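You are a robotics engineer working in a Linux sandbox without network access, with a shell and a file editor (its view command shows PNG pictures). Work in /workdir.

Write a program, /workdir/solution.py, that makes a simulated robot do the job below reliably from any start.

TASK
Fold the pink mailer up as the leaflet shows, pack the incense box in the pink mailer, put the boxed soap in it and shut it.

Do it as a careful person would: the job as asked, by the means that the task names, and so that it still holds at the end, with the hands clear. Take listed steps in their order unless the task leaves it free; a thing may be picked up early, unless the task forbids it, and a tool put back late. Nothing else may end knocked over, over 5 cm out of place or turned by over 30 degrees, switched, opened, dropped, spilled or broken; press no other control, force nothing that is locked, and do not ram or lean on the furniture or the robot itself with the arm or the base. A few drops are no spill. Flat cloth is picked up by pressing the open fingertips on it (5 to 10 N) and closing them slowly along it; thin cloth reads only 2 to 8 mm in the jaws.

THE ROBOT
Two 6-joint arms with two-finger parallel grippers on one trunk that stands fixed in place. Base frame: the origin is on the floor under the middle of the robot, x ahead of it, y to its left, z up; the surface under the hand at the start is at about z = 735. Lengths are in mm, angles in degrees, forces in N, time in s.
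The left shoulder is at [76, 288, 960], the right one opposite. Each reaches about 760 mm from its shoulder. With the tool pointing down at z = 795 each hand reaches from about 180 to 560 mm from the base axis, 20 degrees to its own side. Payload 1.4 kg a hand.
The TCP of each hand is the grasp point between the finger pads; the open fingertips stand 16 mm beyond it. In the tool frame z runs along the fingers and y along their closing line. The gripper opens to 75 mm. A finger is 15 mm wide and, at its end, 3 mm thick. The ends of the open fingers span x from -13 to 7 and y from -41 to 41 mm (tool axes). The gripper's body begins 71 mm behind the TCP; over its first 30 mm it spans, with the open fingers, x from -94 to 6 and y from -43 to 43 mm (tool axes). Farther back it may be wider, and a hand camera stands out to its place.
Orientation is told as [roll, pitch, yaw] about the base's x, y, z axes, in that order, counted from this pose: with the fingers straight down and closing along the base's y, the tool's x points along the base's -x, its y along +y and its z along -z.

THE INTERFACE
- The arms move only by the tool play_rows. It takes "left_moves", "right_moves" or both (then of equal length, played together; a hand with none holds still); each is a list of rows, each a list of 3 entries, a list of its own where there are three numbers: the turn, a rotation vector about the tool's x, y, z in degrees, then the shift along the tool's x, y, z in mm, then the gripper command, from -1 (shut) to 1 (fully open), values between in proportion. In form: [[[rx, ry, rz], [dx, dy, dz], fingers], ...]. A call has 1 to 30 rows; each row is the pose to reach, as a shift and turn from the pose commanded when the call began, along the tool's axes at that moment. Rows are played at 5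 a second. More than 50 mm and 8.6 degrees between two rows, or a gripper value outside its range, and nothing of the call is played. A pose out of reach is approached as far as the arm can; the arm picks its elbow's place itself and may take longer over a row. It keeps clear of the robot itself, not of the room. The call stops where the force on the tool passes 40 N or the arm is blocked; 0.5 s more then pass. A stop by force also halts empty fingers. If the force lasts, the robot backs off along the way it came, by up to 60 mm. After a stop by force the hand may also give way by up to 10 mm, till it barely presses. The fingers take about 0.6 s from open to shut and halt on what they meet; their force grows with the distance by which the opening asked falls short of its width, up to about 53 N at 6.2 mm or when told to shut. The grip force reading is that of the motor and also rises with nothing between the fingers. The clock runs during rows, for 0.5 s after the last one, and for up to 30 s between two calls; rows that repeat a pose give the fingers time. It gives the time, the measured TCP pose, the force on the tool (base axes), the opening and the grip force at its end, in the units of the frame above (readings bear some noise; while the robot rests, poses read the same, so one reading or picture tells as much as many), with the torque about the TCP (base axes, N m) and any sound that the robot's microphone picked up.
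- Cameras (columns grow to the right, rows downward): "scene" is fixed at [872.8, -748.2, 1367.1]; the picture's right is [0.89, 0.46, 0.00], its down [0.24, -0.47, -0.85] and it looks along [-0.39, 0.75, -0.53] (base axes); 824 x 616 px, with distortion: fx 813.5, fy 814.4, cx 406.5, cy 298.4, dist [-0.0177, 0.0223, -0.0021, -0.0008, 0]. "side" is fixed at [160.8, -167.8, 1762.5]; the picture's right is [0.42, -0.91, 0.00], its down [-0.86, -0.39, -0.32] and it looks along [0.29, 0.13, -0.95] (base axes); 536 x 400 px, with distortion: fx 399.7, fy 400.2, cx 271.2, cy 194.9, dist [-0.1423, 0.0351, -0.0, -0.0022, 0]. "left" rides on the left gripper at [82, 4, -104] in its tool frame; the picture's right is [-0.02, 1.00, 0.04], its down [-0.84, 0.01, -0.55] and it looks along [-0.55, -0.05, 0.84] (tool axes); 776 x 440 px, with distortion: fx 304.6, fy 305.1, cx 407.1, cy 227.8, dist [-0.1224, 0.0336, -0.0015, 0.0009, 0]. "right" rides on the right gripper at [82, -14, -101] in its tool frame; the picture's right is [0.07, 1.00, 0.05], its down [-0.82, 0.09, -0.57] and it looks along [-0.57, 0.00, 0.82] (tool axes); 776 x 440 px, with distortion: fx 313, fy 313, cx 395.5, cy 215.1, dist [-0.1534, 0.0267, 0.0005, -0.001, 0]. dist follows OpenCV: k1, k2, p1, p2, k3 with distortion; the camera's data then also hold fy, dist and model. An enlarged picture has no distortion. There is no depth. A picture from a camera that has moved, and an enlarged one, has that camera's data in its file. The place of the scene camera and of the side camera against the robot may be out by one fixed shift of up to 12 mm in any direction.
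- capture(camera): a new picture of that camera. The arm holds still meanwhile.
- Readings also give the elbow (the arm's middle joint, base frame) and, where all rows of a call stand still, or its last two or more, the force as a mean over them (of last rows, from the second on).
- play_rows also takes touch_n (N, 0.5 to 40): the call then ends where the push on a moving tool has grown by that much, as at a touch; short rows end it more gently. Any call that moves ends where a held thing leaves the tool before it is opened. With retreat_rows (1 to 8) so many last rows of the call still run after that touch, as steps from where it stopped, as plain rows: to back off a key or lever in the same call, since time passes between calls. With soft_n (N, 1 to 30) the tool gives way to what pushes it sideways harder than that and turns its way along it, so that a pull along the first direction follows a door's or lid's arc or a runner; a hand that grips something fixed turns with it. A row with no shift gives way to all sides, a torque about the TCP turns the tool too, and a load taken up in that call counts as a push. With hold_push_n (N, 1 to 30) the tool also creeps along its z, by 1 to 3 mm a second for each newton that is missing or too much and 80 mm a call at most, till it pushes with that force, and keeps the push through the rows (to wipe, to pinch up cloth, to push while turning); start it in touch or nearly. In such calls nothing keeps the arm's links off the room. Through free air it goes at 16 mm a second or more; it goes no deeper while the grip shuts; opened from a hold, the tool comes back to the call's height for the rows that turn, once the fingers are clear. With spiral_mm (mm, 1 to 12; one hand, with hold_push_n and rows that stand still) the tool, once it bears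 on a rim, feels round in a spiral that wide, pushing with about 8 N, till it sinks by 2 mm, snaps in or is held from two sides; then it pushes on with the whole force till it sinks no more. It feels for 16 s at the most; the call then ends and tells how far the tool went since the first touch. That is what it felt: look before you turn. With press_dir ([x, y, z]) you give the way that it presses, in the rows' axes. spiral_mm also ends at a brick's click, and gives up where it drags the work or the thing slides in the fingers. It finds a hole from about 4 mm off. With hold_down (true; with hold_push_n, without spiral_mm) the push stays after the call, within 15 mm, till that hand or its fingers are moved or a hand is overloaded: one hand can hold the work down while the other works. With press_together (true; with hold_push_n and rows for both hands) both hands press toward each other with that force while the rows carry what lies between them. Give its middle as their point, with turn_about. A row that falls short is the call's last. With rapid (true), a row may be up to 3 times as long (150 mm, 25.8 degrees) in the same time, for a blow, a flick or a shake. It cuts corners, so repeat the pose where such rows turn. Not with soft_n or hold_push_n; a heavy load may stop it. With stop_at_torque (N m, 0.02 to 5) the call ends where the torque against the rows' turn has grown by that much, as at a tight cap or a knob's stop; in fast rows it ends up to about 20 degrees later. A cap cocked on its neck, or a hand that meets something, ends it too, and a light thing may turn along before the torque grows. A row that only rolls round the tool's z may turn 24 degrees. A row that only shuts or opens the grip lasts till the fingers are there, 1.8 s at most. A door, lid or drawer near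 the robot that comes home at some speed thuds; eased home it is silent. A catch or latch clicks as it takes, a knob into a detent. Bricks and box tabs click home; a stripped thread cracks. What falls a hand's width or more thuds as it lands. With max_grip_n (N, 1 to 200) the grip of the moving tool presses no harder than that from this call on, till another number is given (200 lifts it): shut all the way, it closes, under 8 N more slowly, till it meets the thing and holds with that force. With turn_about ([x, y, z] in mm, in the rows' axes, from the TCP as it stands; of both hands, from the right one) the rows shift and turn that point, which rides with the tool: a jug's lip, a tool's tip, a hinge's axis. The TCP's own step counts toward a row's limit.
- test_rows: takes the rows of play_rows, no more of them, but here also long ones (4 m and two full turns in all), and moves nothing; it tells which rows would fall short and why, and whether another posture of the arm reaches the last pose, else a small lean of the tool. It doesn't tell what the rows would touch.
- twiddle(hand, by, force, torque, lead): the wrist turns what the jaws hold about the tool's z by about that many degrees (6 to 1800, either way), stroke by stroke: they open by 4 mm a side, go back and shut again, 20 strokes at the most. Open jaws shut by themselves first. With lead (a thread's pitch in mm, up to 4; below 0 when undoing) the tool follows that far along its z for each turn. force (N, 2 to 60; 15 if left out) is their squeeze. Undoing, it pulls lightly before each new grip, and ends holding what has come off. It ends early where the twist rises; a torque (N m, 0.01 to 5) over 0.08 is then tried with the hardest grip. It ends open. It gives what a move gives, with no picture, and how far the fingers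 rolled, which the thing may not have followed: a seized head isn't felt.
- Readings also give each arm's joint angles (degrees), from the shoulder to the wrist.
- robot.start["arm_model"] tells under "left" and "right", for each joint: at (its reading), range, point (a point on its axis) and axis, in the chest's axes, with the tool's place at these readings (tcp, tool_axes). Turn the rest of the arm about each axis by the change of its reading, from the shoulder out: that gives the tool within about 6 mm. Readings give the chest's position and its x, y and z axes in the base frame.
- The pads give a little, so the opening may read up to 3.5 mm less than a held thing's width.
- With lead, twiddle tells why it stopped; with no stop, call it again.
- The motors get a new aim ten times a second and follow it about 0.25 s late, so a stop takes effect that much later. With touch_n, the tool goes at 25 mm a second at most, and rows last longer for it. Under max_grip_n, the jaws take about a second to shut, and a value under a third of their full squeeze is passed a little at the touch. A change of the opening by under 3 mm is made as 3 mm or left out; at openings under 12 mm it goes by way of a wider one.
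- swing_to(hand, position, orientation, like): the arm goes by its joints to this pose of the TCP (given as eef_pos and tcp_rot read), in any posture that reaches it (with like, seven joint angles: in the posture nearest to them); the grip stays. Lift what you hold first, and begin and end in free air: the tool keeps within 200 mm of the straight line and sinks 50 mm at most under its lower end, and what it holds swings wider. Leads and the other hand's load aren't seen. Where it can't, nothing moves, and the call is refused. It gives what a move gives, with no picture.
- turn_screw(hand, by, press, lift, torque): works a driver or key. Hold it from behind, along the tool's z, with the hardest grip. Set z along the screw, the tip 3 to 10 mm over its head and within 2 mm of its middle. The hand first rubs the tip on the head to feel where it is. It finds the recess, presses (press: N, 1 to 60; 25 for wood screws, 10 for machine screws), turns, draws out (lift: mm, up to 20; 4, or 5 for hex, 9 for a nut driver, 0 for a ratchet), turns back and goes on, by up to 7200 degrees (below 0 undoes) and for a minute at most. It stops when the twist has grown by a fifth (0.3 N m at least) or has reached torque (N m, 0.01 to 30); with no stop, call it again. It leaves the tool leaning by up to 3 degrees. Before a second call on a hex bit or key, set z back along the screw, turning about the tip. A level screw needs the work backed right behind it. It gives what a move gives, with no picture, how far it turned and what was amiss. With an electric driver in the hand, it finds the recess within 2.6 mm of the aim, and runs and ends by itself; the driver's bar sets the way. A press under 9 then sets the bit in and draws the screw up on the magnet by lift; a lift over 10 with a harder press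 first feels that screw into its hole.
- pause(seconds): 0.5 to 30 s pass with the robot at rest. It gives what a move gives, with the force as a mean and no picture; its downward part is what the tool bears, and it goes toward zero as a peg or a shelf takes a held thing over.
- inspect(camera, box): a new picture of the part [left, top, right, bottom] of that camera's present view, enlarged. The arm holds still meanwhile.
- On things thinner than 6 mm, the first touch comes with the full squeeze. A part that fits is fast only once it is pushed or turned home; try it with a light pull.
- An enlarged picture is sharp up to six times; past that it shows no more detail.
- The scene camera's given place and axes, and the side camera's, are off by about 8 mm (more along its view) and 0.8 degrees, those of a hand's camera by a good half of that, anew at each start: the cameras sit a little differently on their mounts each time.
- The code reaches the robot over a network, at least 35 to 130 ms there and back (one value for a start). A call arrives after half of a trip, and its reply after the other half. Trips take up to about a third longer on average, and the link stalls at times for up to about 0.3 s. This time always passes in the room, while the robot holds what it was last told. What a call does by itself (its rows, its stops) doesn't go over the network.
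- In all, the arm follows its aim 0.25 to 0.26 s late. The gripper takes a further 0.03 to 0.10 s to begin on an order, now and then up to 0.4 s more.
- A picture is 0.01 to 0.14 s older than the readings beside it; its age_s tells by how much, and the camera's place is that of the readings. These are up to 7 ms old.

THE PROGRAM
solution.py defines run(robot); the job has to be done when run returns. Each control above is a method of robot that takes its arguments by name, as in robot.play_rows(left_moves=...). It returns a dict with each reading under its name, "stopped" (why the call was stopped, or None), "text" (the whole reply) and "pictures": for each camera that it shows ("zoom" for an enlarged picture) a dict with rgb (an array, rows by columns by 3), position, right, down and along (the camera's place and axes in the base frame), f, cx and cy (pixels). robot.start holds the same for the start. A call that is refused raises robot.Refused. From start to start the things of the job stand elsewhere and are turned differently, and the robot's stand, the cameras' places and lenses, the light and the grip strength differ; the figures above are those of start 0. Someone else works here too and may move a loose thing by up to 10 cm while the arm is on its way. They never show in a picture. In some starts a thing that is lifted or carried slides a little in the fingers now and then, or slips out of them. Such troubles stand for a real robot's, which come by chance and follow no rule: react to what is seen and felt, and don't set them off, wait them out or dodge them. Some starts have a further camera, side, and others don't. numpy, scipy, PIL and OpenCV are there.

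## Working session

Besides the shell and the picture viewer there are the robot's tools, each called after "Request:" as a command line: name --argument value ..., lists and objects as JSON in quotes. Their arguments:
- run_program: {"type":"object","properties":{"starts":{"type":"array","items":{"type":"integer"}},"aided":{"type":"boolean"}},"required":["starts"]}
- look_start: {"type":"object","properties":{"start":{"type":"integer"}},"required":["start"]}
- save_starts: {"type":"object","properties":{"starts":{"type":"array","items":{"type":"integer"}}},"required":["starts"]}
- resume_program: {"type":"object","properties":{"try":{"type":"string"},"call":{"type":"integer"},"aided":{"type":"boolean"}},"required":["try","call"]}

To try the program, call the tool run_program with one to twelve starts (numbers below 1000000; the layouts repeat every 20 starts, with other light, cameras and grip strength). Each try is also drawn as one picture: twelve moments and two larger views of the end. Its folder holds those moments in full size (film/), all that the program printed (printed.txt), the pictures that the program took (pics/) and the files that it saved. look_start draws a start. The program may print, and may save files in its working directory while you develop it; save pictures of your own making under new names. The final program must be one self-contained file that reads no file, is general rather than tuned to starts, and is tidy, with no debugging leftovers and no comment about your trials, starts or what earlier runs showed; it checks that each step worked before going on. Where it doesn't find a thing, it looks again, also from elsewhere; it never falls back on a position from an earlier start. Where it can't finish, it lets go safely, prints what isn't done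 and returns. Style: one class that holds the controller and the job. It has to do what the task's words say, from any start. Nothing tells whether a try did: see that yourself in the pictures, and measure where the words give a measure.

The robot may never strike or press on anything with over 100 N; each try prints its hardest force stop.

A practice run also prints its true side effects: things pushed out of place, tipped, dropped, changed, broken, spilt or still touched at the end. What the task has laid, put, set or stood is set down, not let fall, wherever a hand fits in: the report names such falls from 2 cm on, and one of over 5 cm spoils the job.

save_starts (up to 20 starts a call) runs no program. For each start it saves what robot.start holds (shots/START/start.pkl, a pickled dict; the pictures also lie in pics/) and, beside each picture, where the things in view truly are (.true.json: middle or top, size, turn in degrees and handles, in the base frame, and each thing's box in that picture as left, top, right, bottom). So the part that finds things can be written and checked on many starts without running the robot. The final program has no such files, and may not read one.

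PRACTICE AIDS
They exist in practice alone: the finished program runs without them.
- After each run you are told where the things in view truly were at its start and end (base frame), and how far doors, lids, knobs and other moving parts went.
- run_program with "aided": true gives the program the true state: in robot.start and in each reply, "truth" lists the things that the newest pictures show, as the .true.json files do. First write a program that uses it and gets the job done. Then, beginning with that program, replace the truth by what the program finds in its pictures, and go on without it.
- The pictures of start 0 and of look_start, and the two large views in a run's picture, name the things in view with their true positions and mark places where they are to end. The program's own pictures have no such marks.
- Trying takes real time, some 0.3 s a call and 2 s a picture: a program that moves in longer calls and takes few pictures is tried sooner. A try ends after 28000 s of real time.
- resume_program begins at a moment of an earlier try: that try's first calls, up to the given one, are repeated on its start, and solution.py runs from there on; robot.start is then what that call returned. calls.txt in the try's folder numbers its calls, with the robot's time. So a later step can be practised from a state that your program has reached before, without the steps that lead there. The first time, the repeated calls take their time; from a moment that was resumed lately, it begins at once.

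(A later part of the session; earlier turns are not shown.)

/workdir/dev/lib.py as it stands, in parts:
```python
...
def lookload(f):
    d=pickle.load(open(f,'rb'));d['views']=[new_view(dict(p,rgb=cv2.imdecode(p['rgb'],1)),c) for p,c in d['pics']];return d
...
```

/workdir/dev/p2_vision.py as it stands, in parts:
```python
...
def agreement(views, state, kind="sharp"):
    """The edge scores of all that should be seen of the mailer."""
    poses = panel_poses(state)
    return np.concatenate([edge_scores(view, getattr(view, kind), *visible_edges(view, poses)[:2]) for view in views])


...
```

```bash
cd /workdir; grep -hE "^(scene|side) " runs/06[345]*/log.txt | cut -c1-60 | sort -k2 -n | uniq | head -8; grep -h "^views" runs/06[35]*/log.txt | cut -c1-80; grep -E "^(pushed|clamped|eased|squeezed.*i:|look3[0-9] .*front.*back|straight)" runs/065_start14/log.txt runs/061_start13/log.txt | cut -c6-150; cat > /tmp/q.py <<'E'
exec(open('/workdir/dev/lib.py').read())
import sys
for run in sorted(glob.glob('/workdir/runs/'+sys.argv[1]+'*')):
    o=[]
    for f in sorted(glob.glob(run+'/look*.pkl')):
        d=lookload(f);sc=agreement(d['views'],d['fit']);o.append('%s:%d'%(f[-6:-4],100*sc.sum()/np.count_nonzero(sc)))
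    print(run[-11:],' '.join(o))
E
python3 /tmp/q.py 065
```

```text
scene 268 [10.3 -1.9 16.3 -0.9  0.1 -0.2]
scene 268 [11.3 -1.9 16.7 -0.9  0.1 -0.2]
scene 271 [10.5 -2.1 16.3 -0.9  0.1 -0.2]
scene 331 [ -6.    2.1 -16.8  -0.3  -0.3  -0.5]
scene 338 [ -7.    2.5 -16.8  -0.3  -0.4  -0.5]
scene 366 [10.5 11.2  2.3 -0.   0.3  0. ]
scene 377 [  7.2 -15.4   8.5  -0.9   0.1  -0.3]
scene 403 [-6.6  8.3 11.   0.4 -0.8  0. ]
views [442, 270, 317, 330, 293, 447, 334, 457, 295, 294, 273, 295, 377, 323] {'l
views [397, 296, 307, 260, 246, 358, 368, 420, 250, 399, 307, 345, 430, 384] {'l
views [449, 256, 234, 334, 271, 386, 302, 432, 302, 241, 286, 256, 379, 369] {'l
views [419, 273, 257, 292, 241, 414, 323, 373, 259, 310, 265, 258, 355, 370] {'l
views [437, 294, 305, 333, 280, 394, 383, 456, 302, 312, 328, 328, 458, 402] {'l
views [351, 205, 316, 272, 204, 357, 378, 382, 275, 305, 283, 264, 362, 339] {'l
views [397, 295, 313, 255, 245, 356, 369, 421, 251, 390, 308, 350, 429, 398] {'l
views [452, 259, 243, 326, 274, 388, 307, 430, 302, 246, 284, 256, 378, 372] {'l
views [494, 260, 317, 299, 282, 384, 390, 419, 276, 302, 309, 329, 420, 386] {'l
views [393, 279, 234, 219, 193, 286, 278, 367, 203, 372, 343, 301, 373, 402] {'l
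065_start14/log.txt:look34 x 421(+0) y 0(-2) yaw -90(+1) front 80(+0) back 64(-0)
065_start14/log.txt:pushed [428, 4, 745] y-91 t0 F:80 B:87 lid:0 Lfe:91 Rw:2 | L -94.0,2.8,6.3 e -2.6,-6.2,0.3 F -1,-2,8 w22.5 g1 | R 115.7,72.4,
065_start14/log.txt:clamped [426, 4, 745] y-92 t0 F:82 B:88 Lfe:93 Lbe:93 | L -89.7,6.5,6.7 e 0.3,-2.5,0.7 F -2,-4,12 w2.3 g30
065_start14/log.txt:look36 x 423(-0) y 1(-2) yaw -91(+0) front 84(+1) back 89(-1) lid 1(+1)
065_start14/log.txt:straight lid:-7 | R 55.5,66.3,162.6 e 0.5,-1.2,0.3 F 0,-1,-1 w0.0 g42
065_start14/log.txt:squeezed Ro:90 Rt:70 Ri:110 | R 87.7,26.9,19.6 e -2.3,1.9,1.6 F -1,2,0 w8.6 g41
065_start14/log.txt:eased [429, 6, 745] y-93 t0
065_start14/log.txt:eased [428, 6, 745] y-93 t0 Rt:83 Ri:97 | R 87.6,22.8,13.7 e -0.4,-2.2,-1.3 F 0,2,16 w8.8 g35
065_start14/log.txt:squeezed [425, 3, 745] y-93 t0 Lo:90 Lt:72 Li:108 | L -88.7,27.1,19.7 e 1.3,2.1,1.7 F 1,0,2 w8.8 g28
065_start14/log.txt:eased Lt:71 Li:109 | L -88.9,29.0,20.4 e -0.9,4.0,5.4 F -3,-1,3 w8.6 g31
065_start14/log.txt:eased Lt:88 Li:93 | L -89.0,24.7,14.5 e -1.0,-0.3,-0.5 F -1,-1,14 w8.8 g37
065_start14/log.txt:pushed [426, 4, 745] y-50 t0 | L -7.0,17.3,10.7 e -1.0,1.3,-0.3 F -1,0,0 w0.0 g46
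061_start13/log.txt:look32 x 416(-0) y 1(-0) yaw -90(+1) front 79(+3) back 65(+0)
061_start13/log.txt:pushed F:76 B:86 Lfe:91 Rw:1 | L -95.3,1.1,4.0 e -3.8,-7.9,-2.0 F -1,-2,8 w21.8 g0 | R 115.9,67.0,122.3 e -0.1,-0.6,-0.4 F -1
061_start13/log.txt:clamped [423, -2, 727] y-91 t0 B:90 Lbe:90 | L -91.2,4.0,3.1 e -1.2,-5.0,-2.9 F -0,-1,9 w2.9 g8
061_start13/log.txt:look34 x 417(+1) y -0(-2) yaw -90(-0) front 91(+4) back 90(+1)
065_start13 08:33 09:33 10:22 11:22 12:23 13:22 14:34
065_start14 14:35 15:35 16:32 17:33 18:32 19:33 20:36 22:35 27:32 29:26 31:25 33:26 34:33 36:30 38:30 40:30 42:30 43:24 44:34 46:34 51:32 53:34 58:34 59:34 61:33 63:26 65:27 66:34 68:28 70:28 72:34 73:35 77:30 78:40
065_start22 08:34 09:30 10:29 11:30 12:29 13:34 15:32 20:32 22:24 24:25 26:26 27:32 29:29 31:27 33:29 35:30 36:32 37:35 39:37 44:36 46:28 51:29 52:36 54:36 56:27 58:29 59:34 61:30 63:30 65:37 66:37 70:3 71:22 72:2 73:33
065_start27 12:28 13:30 14:23 15:24 16:23 17:25 18:32
```

```bash
cd /workdir && wc -l dev/*.py
```

```text
    25 dev/base0.py
     9 dev/build.py
    41 dev/cal0.py
    41 dev/cal1.py
    28 dev/cal2.py
    11 dev/cam.py
    68 dev/dry.py
     4 dev/e.py
     8 dev/e1.py
     9 dev/e_close.py
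     2 dev/ed.py
     9 dev/ed_util.py
    59 dev/fit0.py
    99 dev/harness.py
    47 dev/lib.py
   211 dev/p1_geom.py
   249 dev/p2_vision.py
   317 dev/p3_ctrl.py
   618 dev/p4_job.py
    34 dev/shapes.py
    18 dev/show.py
  1907 total
```

```bash
cd /workdir && cat dev/p4_job.py | head -420
```

```text
    # ------------------------------------------------------------ stops on the mailer

    def at(self, hand, place, yaw=0.0, lean=(0, 0), opening=0.0, push=(0, 0, 0), finger=0):
        """A stop in the mailer's frame, given for the right hand and mirrored for the left.

        At yaw 0 the gripper's nose points to the lid. With finger, place is that of one finger's end.
        """
        s = SIDE[hand]
        pose = hand_pose(np.multiply(place, (s, 1, 1)), 90 + s * yaw, (s * lean[0], lean[1]))
        offset = s * finger * opening / 2
        return stop(self.mailer @ pose @ frame((0, -offset, 0)), opening,
                    self.mailer[:3, :3] @ np.multiply(push, (s, 1, 1)), offset)

    def on_panel(self, hand, name, folds, place, yaw=0.0, lean=(0, 0), opening=0.0, push=(0, 0, 0), finger=0):
        """Like at(), with place and push given on the flat blank and carried along by the folds."""
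        pose = panel_pose(sided("right", name), {sided("right", crease): angle for crease, angle in folds.items()})
        return self.at(hand, carry(pose, place), yaw, lean, opening, pose[:3, :3] @ push, finger)

    def lag(self, hand):
        """How far the hand stands from its goal, in the mailer's axes as at() takes them."""
        return (self.where(hand) - self.arms[hand].goal)[:3, 3] @ self.mailer[:3, :3] * (SIDE[hand], 1, 1)

    def rise(self, hand, height=110.0):
        """Lets go of any push and lifts the hand straight up to a height."""
        goal = self.arms[hand].goal
        self.go(hand, [stop(goal), stop(frame((0, 0, max(0, height - goal[2, 3]))) @ goal)], 25)

    def approach(self, hand, point, height=110.0, within=1.5):
        """Goes over a stop at a safe height, sets the jaws there, and comes down to it."""
        above = stop(frame((0, 0, max(0, height - point.pose[2, 3]))) @ point.pose, point.opening)
        self.go(hand, above, 35, 200)
        self.go(hand, above)
        self.go(hand, point)
        self.settle(hand, within=within)

    def stand_by(self, hand):
        self.rise(hand)
        self.go(hand, stop(hand_pose((self.mailer[0, 3] - 35, -SIDE[hand] * 240, 125), SIDE[hand] * 30), 0), 35)

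    def hold(self, hand, u, v, yaw=0.0, lean=(25, 0), force=24.0):
        """Presses the mailer down on the table."""
        def spot(z, push=0.0):
            return self.at(hand, (u, v, z), yaw, lean, 0, (0, 0, -push))

        self.rise(hand)
        self.go(hand, [spot(110), spot(12)])
        self.go(hand, [spot(CARD), spot(0, force)], 6)

    # ------------------------------------------------------------ looking

    def look(self, hands, spans=(), reach=12):
        """Finds the mailer's place and the named folds anew, from the fixed cameras and those of some hands."""
        extent = np.concatenate([carry(self.mailer @ panel_pose(name, self.folds), panel.outline) for name, panel in PANELS.items()])
        views = [new_view(*self.zoom(camera, np.r_[extent - 25, extent + 25])) for camera in self.fixed]
        views += [new_view(self.capture(hand), self.camera_pose(hand)) for hand in hands]
        state = dict(self.folds, x=self.mailer[0, 3], y=self.mailer[1, 3], yaw=heading(self.mailer))
        found = [self.fit(views, state, dict(spans), reach)]
        if not fits(views, found[0]):
            found.append(self.fit(views, state, dict(spans), 120))
        self.folds = max(found, key=lambda trial: agreement(views, trial).sum())
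        self.mailer = on_table(*(self.folds.pop(key) for key in ("x", "y", "yaw")))

    def survey(self, spans=(), reach=12, hands=HANDS):
        """Looks at the mailer from above its sides."""
        for hand in hands:
            self.rise(hand)
        middle = on_table(*np.clip([*self.mailer[:2, 3], wrapped(heading(self.mailer) + 90) * 0.7], (370, -30, -28), (420, 30, 28)))
        self.move(40, 200, **{hand: [stop(middle @ hand_pose((-60, -s * 160, 170), s * 25, (-10, -s * 30)), 0)] * 2
                              for hand, s in SIDE.items() if hand in hands})
        self.look(hands, spans, reach)

    # ------------------------------------------------------------ the items

    def sightings(self, name):
        """Places where an item may lie: where it was left, then wherever a camera shows it."""
        yield self.places.get(name)
        for spot in [None, (400, 360, 200), (480, 200, 230), (300, 480, 150)]:
            if spot:
                self.move(40, **{hand: stop(hand_pose(np.multiply(spot, (1, -s, 1)), s * 20, (10, 0)), OPENING)
                                 for hand, s in SIDE.items()})
            for camera in (*HANDS, *self.fixed):
                yield self.see_item(camera, name)

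    def see_item(self, camera, name):
        return find_item(self.capture(camera), self.camera_pose(camera), ITEMS[name])

    def at_item(self, hand, place, z, opening=OPENING):
        """A stop astride an item, whichever way round suits the wrist."""
        x, y, _ = place[:3, 3]
        easy = np.degrees(np.arctan2(y + SIDE[hand] * 288, x - 76)) + SIDE[hand] * 15
        return stop(hand_pose((x, y, z), easy + wrapped(heading(place) - easy, 180)), opening)

    def pick(self, name):
        """Finds an item and closes the nearer hand on it; gives that hand."""
        for place in self.sightings(name):
            if place is None:
                continue
            hand = "left" if place[1, 3] > self.mailer[1, 3] else "right"
            for _ in range(5):
                self.rise(hand)
                self.approach(hand, stop(self.at_item(hand, place, 70).pose @ frame(axes=turn((0, 15, 0))), OPENING), within=3)
                guess, place = place, self.see_item(hand, name)
                if place is None:
                    break
                if np.linalg.norm((place - guess)[:2, 3]) < 30:
                    self.approach(hand, self.at_item(hand, place, 7), 35, 1.0)
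                    self.jaws(hand, 0, ITEM_GRIP)
                    self.tell("gripped")
                    if self.holds(hand, name):
                        return hand
            self.rise(hand, 200)
        raise Unfinished(f"the {name} could not be found and picked up")

    def holds(self, hand, name):
        return abs(self.width(hand) - ITEMS[name].size[1]) < 5

    def set_aside(self, name):
        """Moves an item out of the room that the folding needs, keeping it just above the table."""
        for _ in range(4):
            hand = self.pick(name)
            s, goal = SIDE[hand], self.arms[hand].goal
            place = self.places[name] = on_table(390, -s * 425, s * 60 if s * heading(goal @ frame(axes=DOWN)) > 0 else 0)
            self.go(hand, [stop(frame((0, 0, 8)) @ goal), self.at_item(hand, place, 15, 0)], 15)
            self.go(hand, self.at_item(hand, place, 6, 0), 4)
            arrived = self.holds(hand, name)
            self.tell("aside")
            self.jaws(hand, OPENING)
            self.rise(hand)
            if arrived:
                return
        raise Unfinished(f"the {name} could not be moved aside")

    # ------------------------------------------------------------ folding

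    def fork_front(self, hand):
        """Bends the front wall up: one finger presses behind its crease, the other lifts its edge.

        The flat wall is held by the fingertip's very end, so the first stroke is short.
        """
        def tip(z, lean, force=0.0, width=None):
            point = self.at(hand, (-25, -51, z), 90, (0, lean), width or OPENING, (0, 0.2 * force if width else 0, -force), -1)
            point.opening -= 14 if width else 0
            return point

        flat = self.folds["front"] < 3
        self.go(hand, tip(13, -4.5))
        self.settle(hand, within=1.0)
        self.go(hand, [tip(4, -4.5), tip(1, -4.5, 24)], 4)
        self.go(hand, tip(1, -4.5, 24, OPENING - 5), 4, 15 if flat else 12)
        self.jaws(hand, OPENING - 19, None)
        width, angle = self.width(hand), 24 if flat else 41
        self.tell("squeezed")
        self.go(hand, [tip(1, 0, 24, width), tip(1, 20, 22, width)], 3)
        self.tell("half")
        self.go(hand, tip(1, angle, 22 if flat else 15, width), 3, 15 if flat else 9)
        self.tell("forked")
        self.robot.pause(seconds=3)
        self.go(hand, [tip(1, angle, 13)] * 3 + [tip(40, 22), tip(110, 0)])

    def loosen_front(self, hand):
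        """Forks the front wall till it stays up far enough to be pinched."""
        for _ in range(10):
            self.rise(hand)
            self.go(hand, self.at(hand, (-25, -51, 110), 90, opening=OPENING), grip=200)
            self.look([hand], {"front": (0, 60)})
            if self.folds["front"] > 26:
                return
            try:
                self.fork_front(hand)
            except Interrupted:
                self.jaws(hand, OPENING)
        raise Unfinished("the front wall could not be lifted")

    def at_front(self, hand, v, z, opening, force=0.0, lean=(0, 0)):
        """A stop astride the front wall, told by the end of the inner finger."""
        return self.at(hand, (30, v, z), 90, np.add(lean, self.pinch), opening, (0, 0, -force), -1)

    def take_front(self, hand, lean=(0, 0), height=9):
        """Closes the hand on the front wall, which sets the wall upright; a low wall needs the floor held down."""
        self.pinch = lean
        opening = min(74, 32 + 63 * cos(self.folds["front"]))
        z, force = (4, 17) if self.folds["front"] < 42 else (height + 1, 0)
        self.approach(hand, self.at_front(hand, -52, max(z, 18), opening), 82, 1.0)
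        self.go(hand, [self.at_front(hand, -53, z + 3, opening), self.at_front(hand, -53, z, opening, force)], 4)
        for _ in range(10):
            if self.width(hand) < 24:
                break
            point = self.at_front(hand, -54, z, self.width(hand) - 10, force)
            point.opening -= 4
            self.go(hand, point, 2.5, 20)
        self.go(hand, self.at_front(hand, -55, height, 8), 2)
        self.jaws(hand, 0, 20)
        self.tell("pinched")
        if not 1 < self.width(hand) < 5 or abs(self.lag(hand)[2]) > 7:
            raise Unfinished("the front wall could not be pinched")
        self.folds["front"] = 90

    def leave_front(self, hand, rest):
        """Lets the front wall spring back to its rest angle and lifts the hand off."""
        opening, z = min(74, 28 + 63 * cos(rest)), self.arms[hand].goal[2, 3] + 1
        self.go(hand, self.at_front(hand, -49, z, opening), 4, 200)
        self.jaws(hand, opening)
        self.go(hand, self.at_front(hand, -49, 82, opening))
        self.folds["front"] = rest

    def slide_mailer(self, hand, goal):
        """With the front wall in the hand, slides the mailer to a new place."""
        grasp = frame((SIDE[hand] * 30, -59, 0))
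        begin, way = self.mailer @ grasp, []
        for t in np.linspace(0, 1, 9)[1:]:
            self.mailer = nudged(begin, np.repeat([t * t, t], 3) * difference(goal @ grasp, begin)) @ inverse(grasp)
            way.append(self.at_front(hand, -57, 8, 0))
        self.go(hand, way, 10)
        self.settle(hand, within=2)

    def centre_blank(self):
        """Draws the flat blank along with a fingertip till its front wall lies between the hands."""
        for _ in range(8):
            self.survey(reach=30)
            shift = (290 + 62 * self.mailer[0, 0] ** 2, 0, 0) - carry(self.mailer, (0, -90, 0))
            if -18 < shift[0] < 12 and abs(shift[1]) < 45:
                break
            way = shift / np.linalg.norm(shift)
            shift = way * min(1.15 * np.linalg.norm(shift), 130)
            middle = carry(self.mailer, (0, 15, 1))
            hand = "left" if middle[1] + shift[1] / 2 > 0 else "right"
            spot = hand_pose(middle, SIDE[hand] * 75, 6 * way[:2])
            self.park(OTHER[hand])
            self.approach(hand, stop(frame((0, 0, 12)) @ spot, 0))
            self.go(hand, stop(spot, 0, (0, 0, -8)), 4)
            self.go(hand, stop(frame(shift) @ spot, 0, 4 * way - (0, 0, 8)), 8)
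            self.settle(hand, within=6, rounds=2)
            self.tell("dragged")
            self.rise(hand)
            self.mailer = frame(0.8 * shift) @ self.mailer

    def fold_front(self):
        self.centre_blank()
        hand = "right" if wrapped(heading(self.mailer) + 90) < 0 else "left"
        self.park(OTHER[hand])
        self.loosen_front(hand)
        self.take_front(hand)
        self.slide_mailer(hand, on_table(350, 0, -90))
        self.leave_front(hand, 48)
        self.survey({"front": (30, 80)}, 21)

    def crease_front(self):
        """Bends the front wall far inwards; the pinch is high, or the fingertip would wedge in the crease."""
        def bent(lean, force):
            return self.at_front("left", -59 + 20 * sin(lean), 2 + 20 * cos(lean), 0, force, (0, lean))

        self.folds["front"] = max(42, self.folds["front"])
        self.take_front("left", (28, 0), 22)
        self.go("left", [bent(lean, 3) for lean in (0, 20, 40, 53)], 4)
        self.tell("creased")
        self.robot.pause(seconds=4)
        self.go("left", [bent(25, 2), bent(0, 0)], 6)
        self.leave_front("left", 76)
        self.survey({"front": (40, 100)}, 21)

    def under_lid(self, angle, push=0.0, out=0.0):
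        """A stop of the right hand under the root of the tuck flap, with the back wall at an angle."""
        depth, gap, yaw, *lean = (np.interp(angle, (9, 30, 60, 90, 140), span) for span in (
            (19, 20, 23, 28, 35), (13, 17, 12, 7, 5), (10, 20, 20, 42, 80), (68, 60, 55, 48, 36), (-5, -8, 1, 11, 14)))
        return self.on_panel("right", "tuck", {"back": angle, "lid": 9 * push}, (77.6 - depth + out, 256, -gap),
                             yaw, lean, 0, (-0.5 * push * (angle < 80), 0, push))

    def raise_back(self, begin, end):
        for a in np.linspace(begin, end, 6)[1:]:
            self.go("right", self.under_lid(a, min(1.1, (a - begin) / 20)), 10)
            self.tell("a%d" % a)
        self.robot.pause(seconds=4)
        self.go("right", [self.under_lid(a) for a in np.linspace(end, 0.42 * end, 6)[1:]], 15)
        self.folds["back"] = 0.56 * end

    def fold_back(self):
        """The left hand tips the blank up by its front wall, so that the right one gets under the lid."""
        def tipped(share):
            return self.at_front("left", -59, 8 + 63 * share, 0, 0, (14 * share, -6 - 16 * share))

        self.stand_by("right")
        self.take_front("left", (20, 0))
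        self.approach("right", self.under_lid(9, out=90), within=1)
        self.go("left", tipped(1), 5)
        self.snap("tipped")
        self.go("right", self.under_lid(9), 8)
        self.settle("right", within=1.5)
        self.snap("under", ["right"])
        self.go("left", tipped(0), 5)
        self.leave_front("left", 72)
        self.tell("resting")
        self.hold("left", 40, 0, 70, (18, -16), 18)
        self.snap("held")
        self.raise_back(9, 80)
        self.need("back wall", 25)
        self.hold("left", 150, -15, 0, (35, 0))
        self.raise_back(33, 137)
        self.go("right", self.under_lid(57, out=110))
        self.survey({"back": (0, 100), "front": (50, 90), "lid": (-5, 20)}, 21)

    def beside(self, hand, point, out, up):
        return stop(frame(self.mailer[:3, :3] @ (SIDE[hand] * out, 0, up)) @ point.pose, 0)

    def sweep(self, hand, tip, name, far, push):
        """Pushes a flap far inwards with a fingertip, so that it springs back to about square."""
        begin = max(0, self.folds[name] - 20)
        self.go(hand, [self.beside(hand, tip(begin, gap=22), *way) for way in [(70, 40), (30, 5), (0, 0)]])
        self.settle(hand, within=2)
        self.go(hand, [tip(angle, push) for angle in np.linspace(begin, far, 7)], 7)
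        self.robot.pause(seconds=4)
        self.snap("over")
        self.go(hand, [tip(angle) for angle in (120, 95, 70)], 12)
        self.go(hand, self.beside(hand, tip(65), 75, 40))
        self.folds[name] = 85

    def fold_ear(self, hand, wall, least):
        """Folds an ear in; a wall that isn't held leans along with it."""
        def tip(angle, push=0.0, gap=3.0):
            upright = self.folds[wall]
            leaning = (upright, 90, 88, 76) if upright < 84 else [upright] * 4
            folds = {wall: np.interp(angle, (0, 30, 90, 140), leaning), wall + " ear": angle}
            v, yaw, lean = (86, -90, np.interp(angle, (30, 100), (0, -17))) if wall == "back" else (-86, -80, 0)
            return self.on_panel(hand, wall + " ear", folds, (132, v, -gap), yaw, (38, lean), 0, (0, 0, push))

        name = f"{hand} {wall} ear"
        for far in (148, 154, 160):
            self.sweep(hand, tip, name, far, 1.4)
            self.survey({wall: (56, 96), name: (0, 110)}, hands=[hand])
            if self.folds[name] > least:
                return
        raise Unfinished(f"the {name} does not stay folded")

    def fold_ears(self):
        self.stand_by("left")
        self.take_front("right", lean=(36, 0))
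        self.slide_mailer("right", on_table(415, 0, -90))
        self.survey({"back": (60, 96)}, 15, ["left"])
        for wall in ("back", "front"):
            self.fold_ear("left", wall, 77)
        self.leave_front("right", 78)
        self.survey({"front": (56, 96), "back": (56, 96)})
        self.mark("left")
        self.square_walls("right")
        self.mark("square")
        for wall in ("back", "front"):
            self.fold_ear("right", wall, 84)

    def at_side(self, hand, z, opening, force=0.0, tilt=0.0, v=9.0):
        """A stop astride the ears or the side wall, with the mailer tilted about that side's foot."""
        point = self.at(hand, (90 + opening / 15, v, z), 0, (0, -36), opening, (0, 0, -force))
        point.pose = about(carry(self.mailer, (SIDE[hand] * 93, 0, 0)), SIDE[hand] * tilt * self.mailer[:3, 1]) @ point.pose
        return point

    def square_walls(self, hand):
        """Sets the back and the front upright; the other hand keeps them so by pinching both its ears."""
        def tip(angle, u=116.0, push=0.0):
            folds = {"back": angle, "lid": self.folds["lid"] + 2}
            return self.on_panel(hand, "wing", folds, (u, 180, -6), -90, (50, 0), 0, (0, 0, push))

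        other = OTHER[hand]
        self.approach(other, self.at_side(other, 16, 44))
        self.go(other, self.at_side(other, 6, 22, 6), 4)
        behind = self.folds["back"] - 10
        self.go(hand, [tip(behind, 175), tip(behind)], 20)
        self.go(hand, [tip(80, push=0.3), tip(86, push=0.3)], 6)
        self.settle(hand, within=1.0)
        self.tell("pushed")
        self.go(other, [self.at_side(other, 9, 0)] * 5, 4, 25)
        self.go(other, [self.at_side(other, 6, 0, 10)] * 2, 4, 6)
        self.snap("clamped")
        self.go(hand, [tip(75), tip(75, 175)])
        self.folds["back"] = 88
        self.stand_by(hand)
        self.take_front(hand, lean=(36, -2))
        self.go(other, [self.at_side(other, 6, 0, 10)] * 3, 4, 30)
        self.leave_front(hand, 88)
        self.survey({"front": (70, 96), "back": (70, 96), "lid": (-5, 20)}, hands=[hand])

    def straighten_lid(self, hand):
        """Pushes the lid back, so that the side walls pass in front of its wings."""
        def tip(lid, u=55.0, push=0.0):
            return self.on_panel(hand, "lid", dict(back=self.folds["back"], lid=lid), (u, 220, CARD + 3), 80, (45, -35), 0, (0, 0, -push))

        ahead = self.folds["lid"] + 12
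        self.go(hand, [tip(ahead + 15, 120), tip(ahead)])
        self.go(hand, tip(-6, push=0.6), 5)
        self.robot.pause(seconds=3)
        self.tell("straight")
        self.go(hand, [tip(ahead), tip(ahead + 15, 120)], 12)
        self.survey({"back": (70, 96), "lid": (-5, 20)}, hands=[hand])

    def astride(self, hand, down, lean, outside):
        """A stop with one finger behind the outer wall and one on the inner wall, which slopes down by an angle."""
        u, z = 87 - 45 * cos(down) - 1.5 * sin(down), 70 - 45 * sin(down) + 1.5 * cos(down)
        return self.at(hand, (u, 25, z), 0, (lean, -47), (outside - u) / cos(lean), (0, 0, -2.5 * cos(down) - 1), 1)

    def under_side(self, hand, outer, top, inner, push=0.0, lean=50.0, opening=0.0, out=0.0):
        """A stop with the back of the inner finger under the end of the side's three panels."""
        slant = max(0, 99 - lean - outer - top - inner)
        return self.on_panel(hand, "inner", dict(outer=outer, top=top, inner=inner),
                             (224.5 - 16 * cos(slant) + out, np.interp(outer, (30, 85), (-20, 25)), -16 * sin(slant)), 0,
                             (lean, np.interp(outer, (0, 85), (-10, -47))), opening,
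                             (-1.2 * push * sin(slant), 0, push), 1)

    def lift_side(self, hand):
        other = OTHER[hand]
        self.approach(hand, self.under_side(hand, 3, 3, 3, out=32))
        self.go(other, self.at_side(other, 9, 0, 0, 7), 3)
        self.tell("tilted")
        self.go(hand, self.under_side(hand, 3, 3, 3, out=-2), 5)
        self.go(other, self.at_side(other, 7, 0, 8, -1), 3)
        self.tell("down")
        for way in [(18, 9, 8, 1.2), (40, 6, 6, 1), (65, 6, 6, 1), (89, 7, 7, 1, 45)]:
            self.go(hand, self.under_side(hand, *way), 7)
            self.tell(str(way[:3]))

    def lock_side(self, hand):
        def deep(u, z, opening, force=0.0):
            return self.at(hand, (u, 25, z), 0, (0, -47), opening, (0, 0, -force))
```

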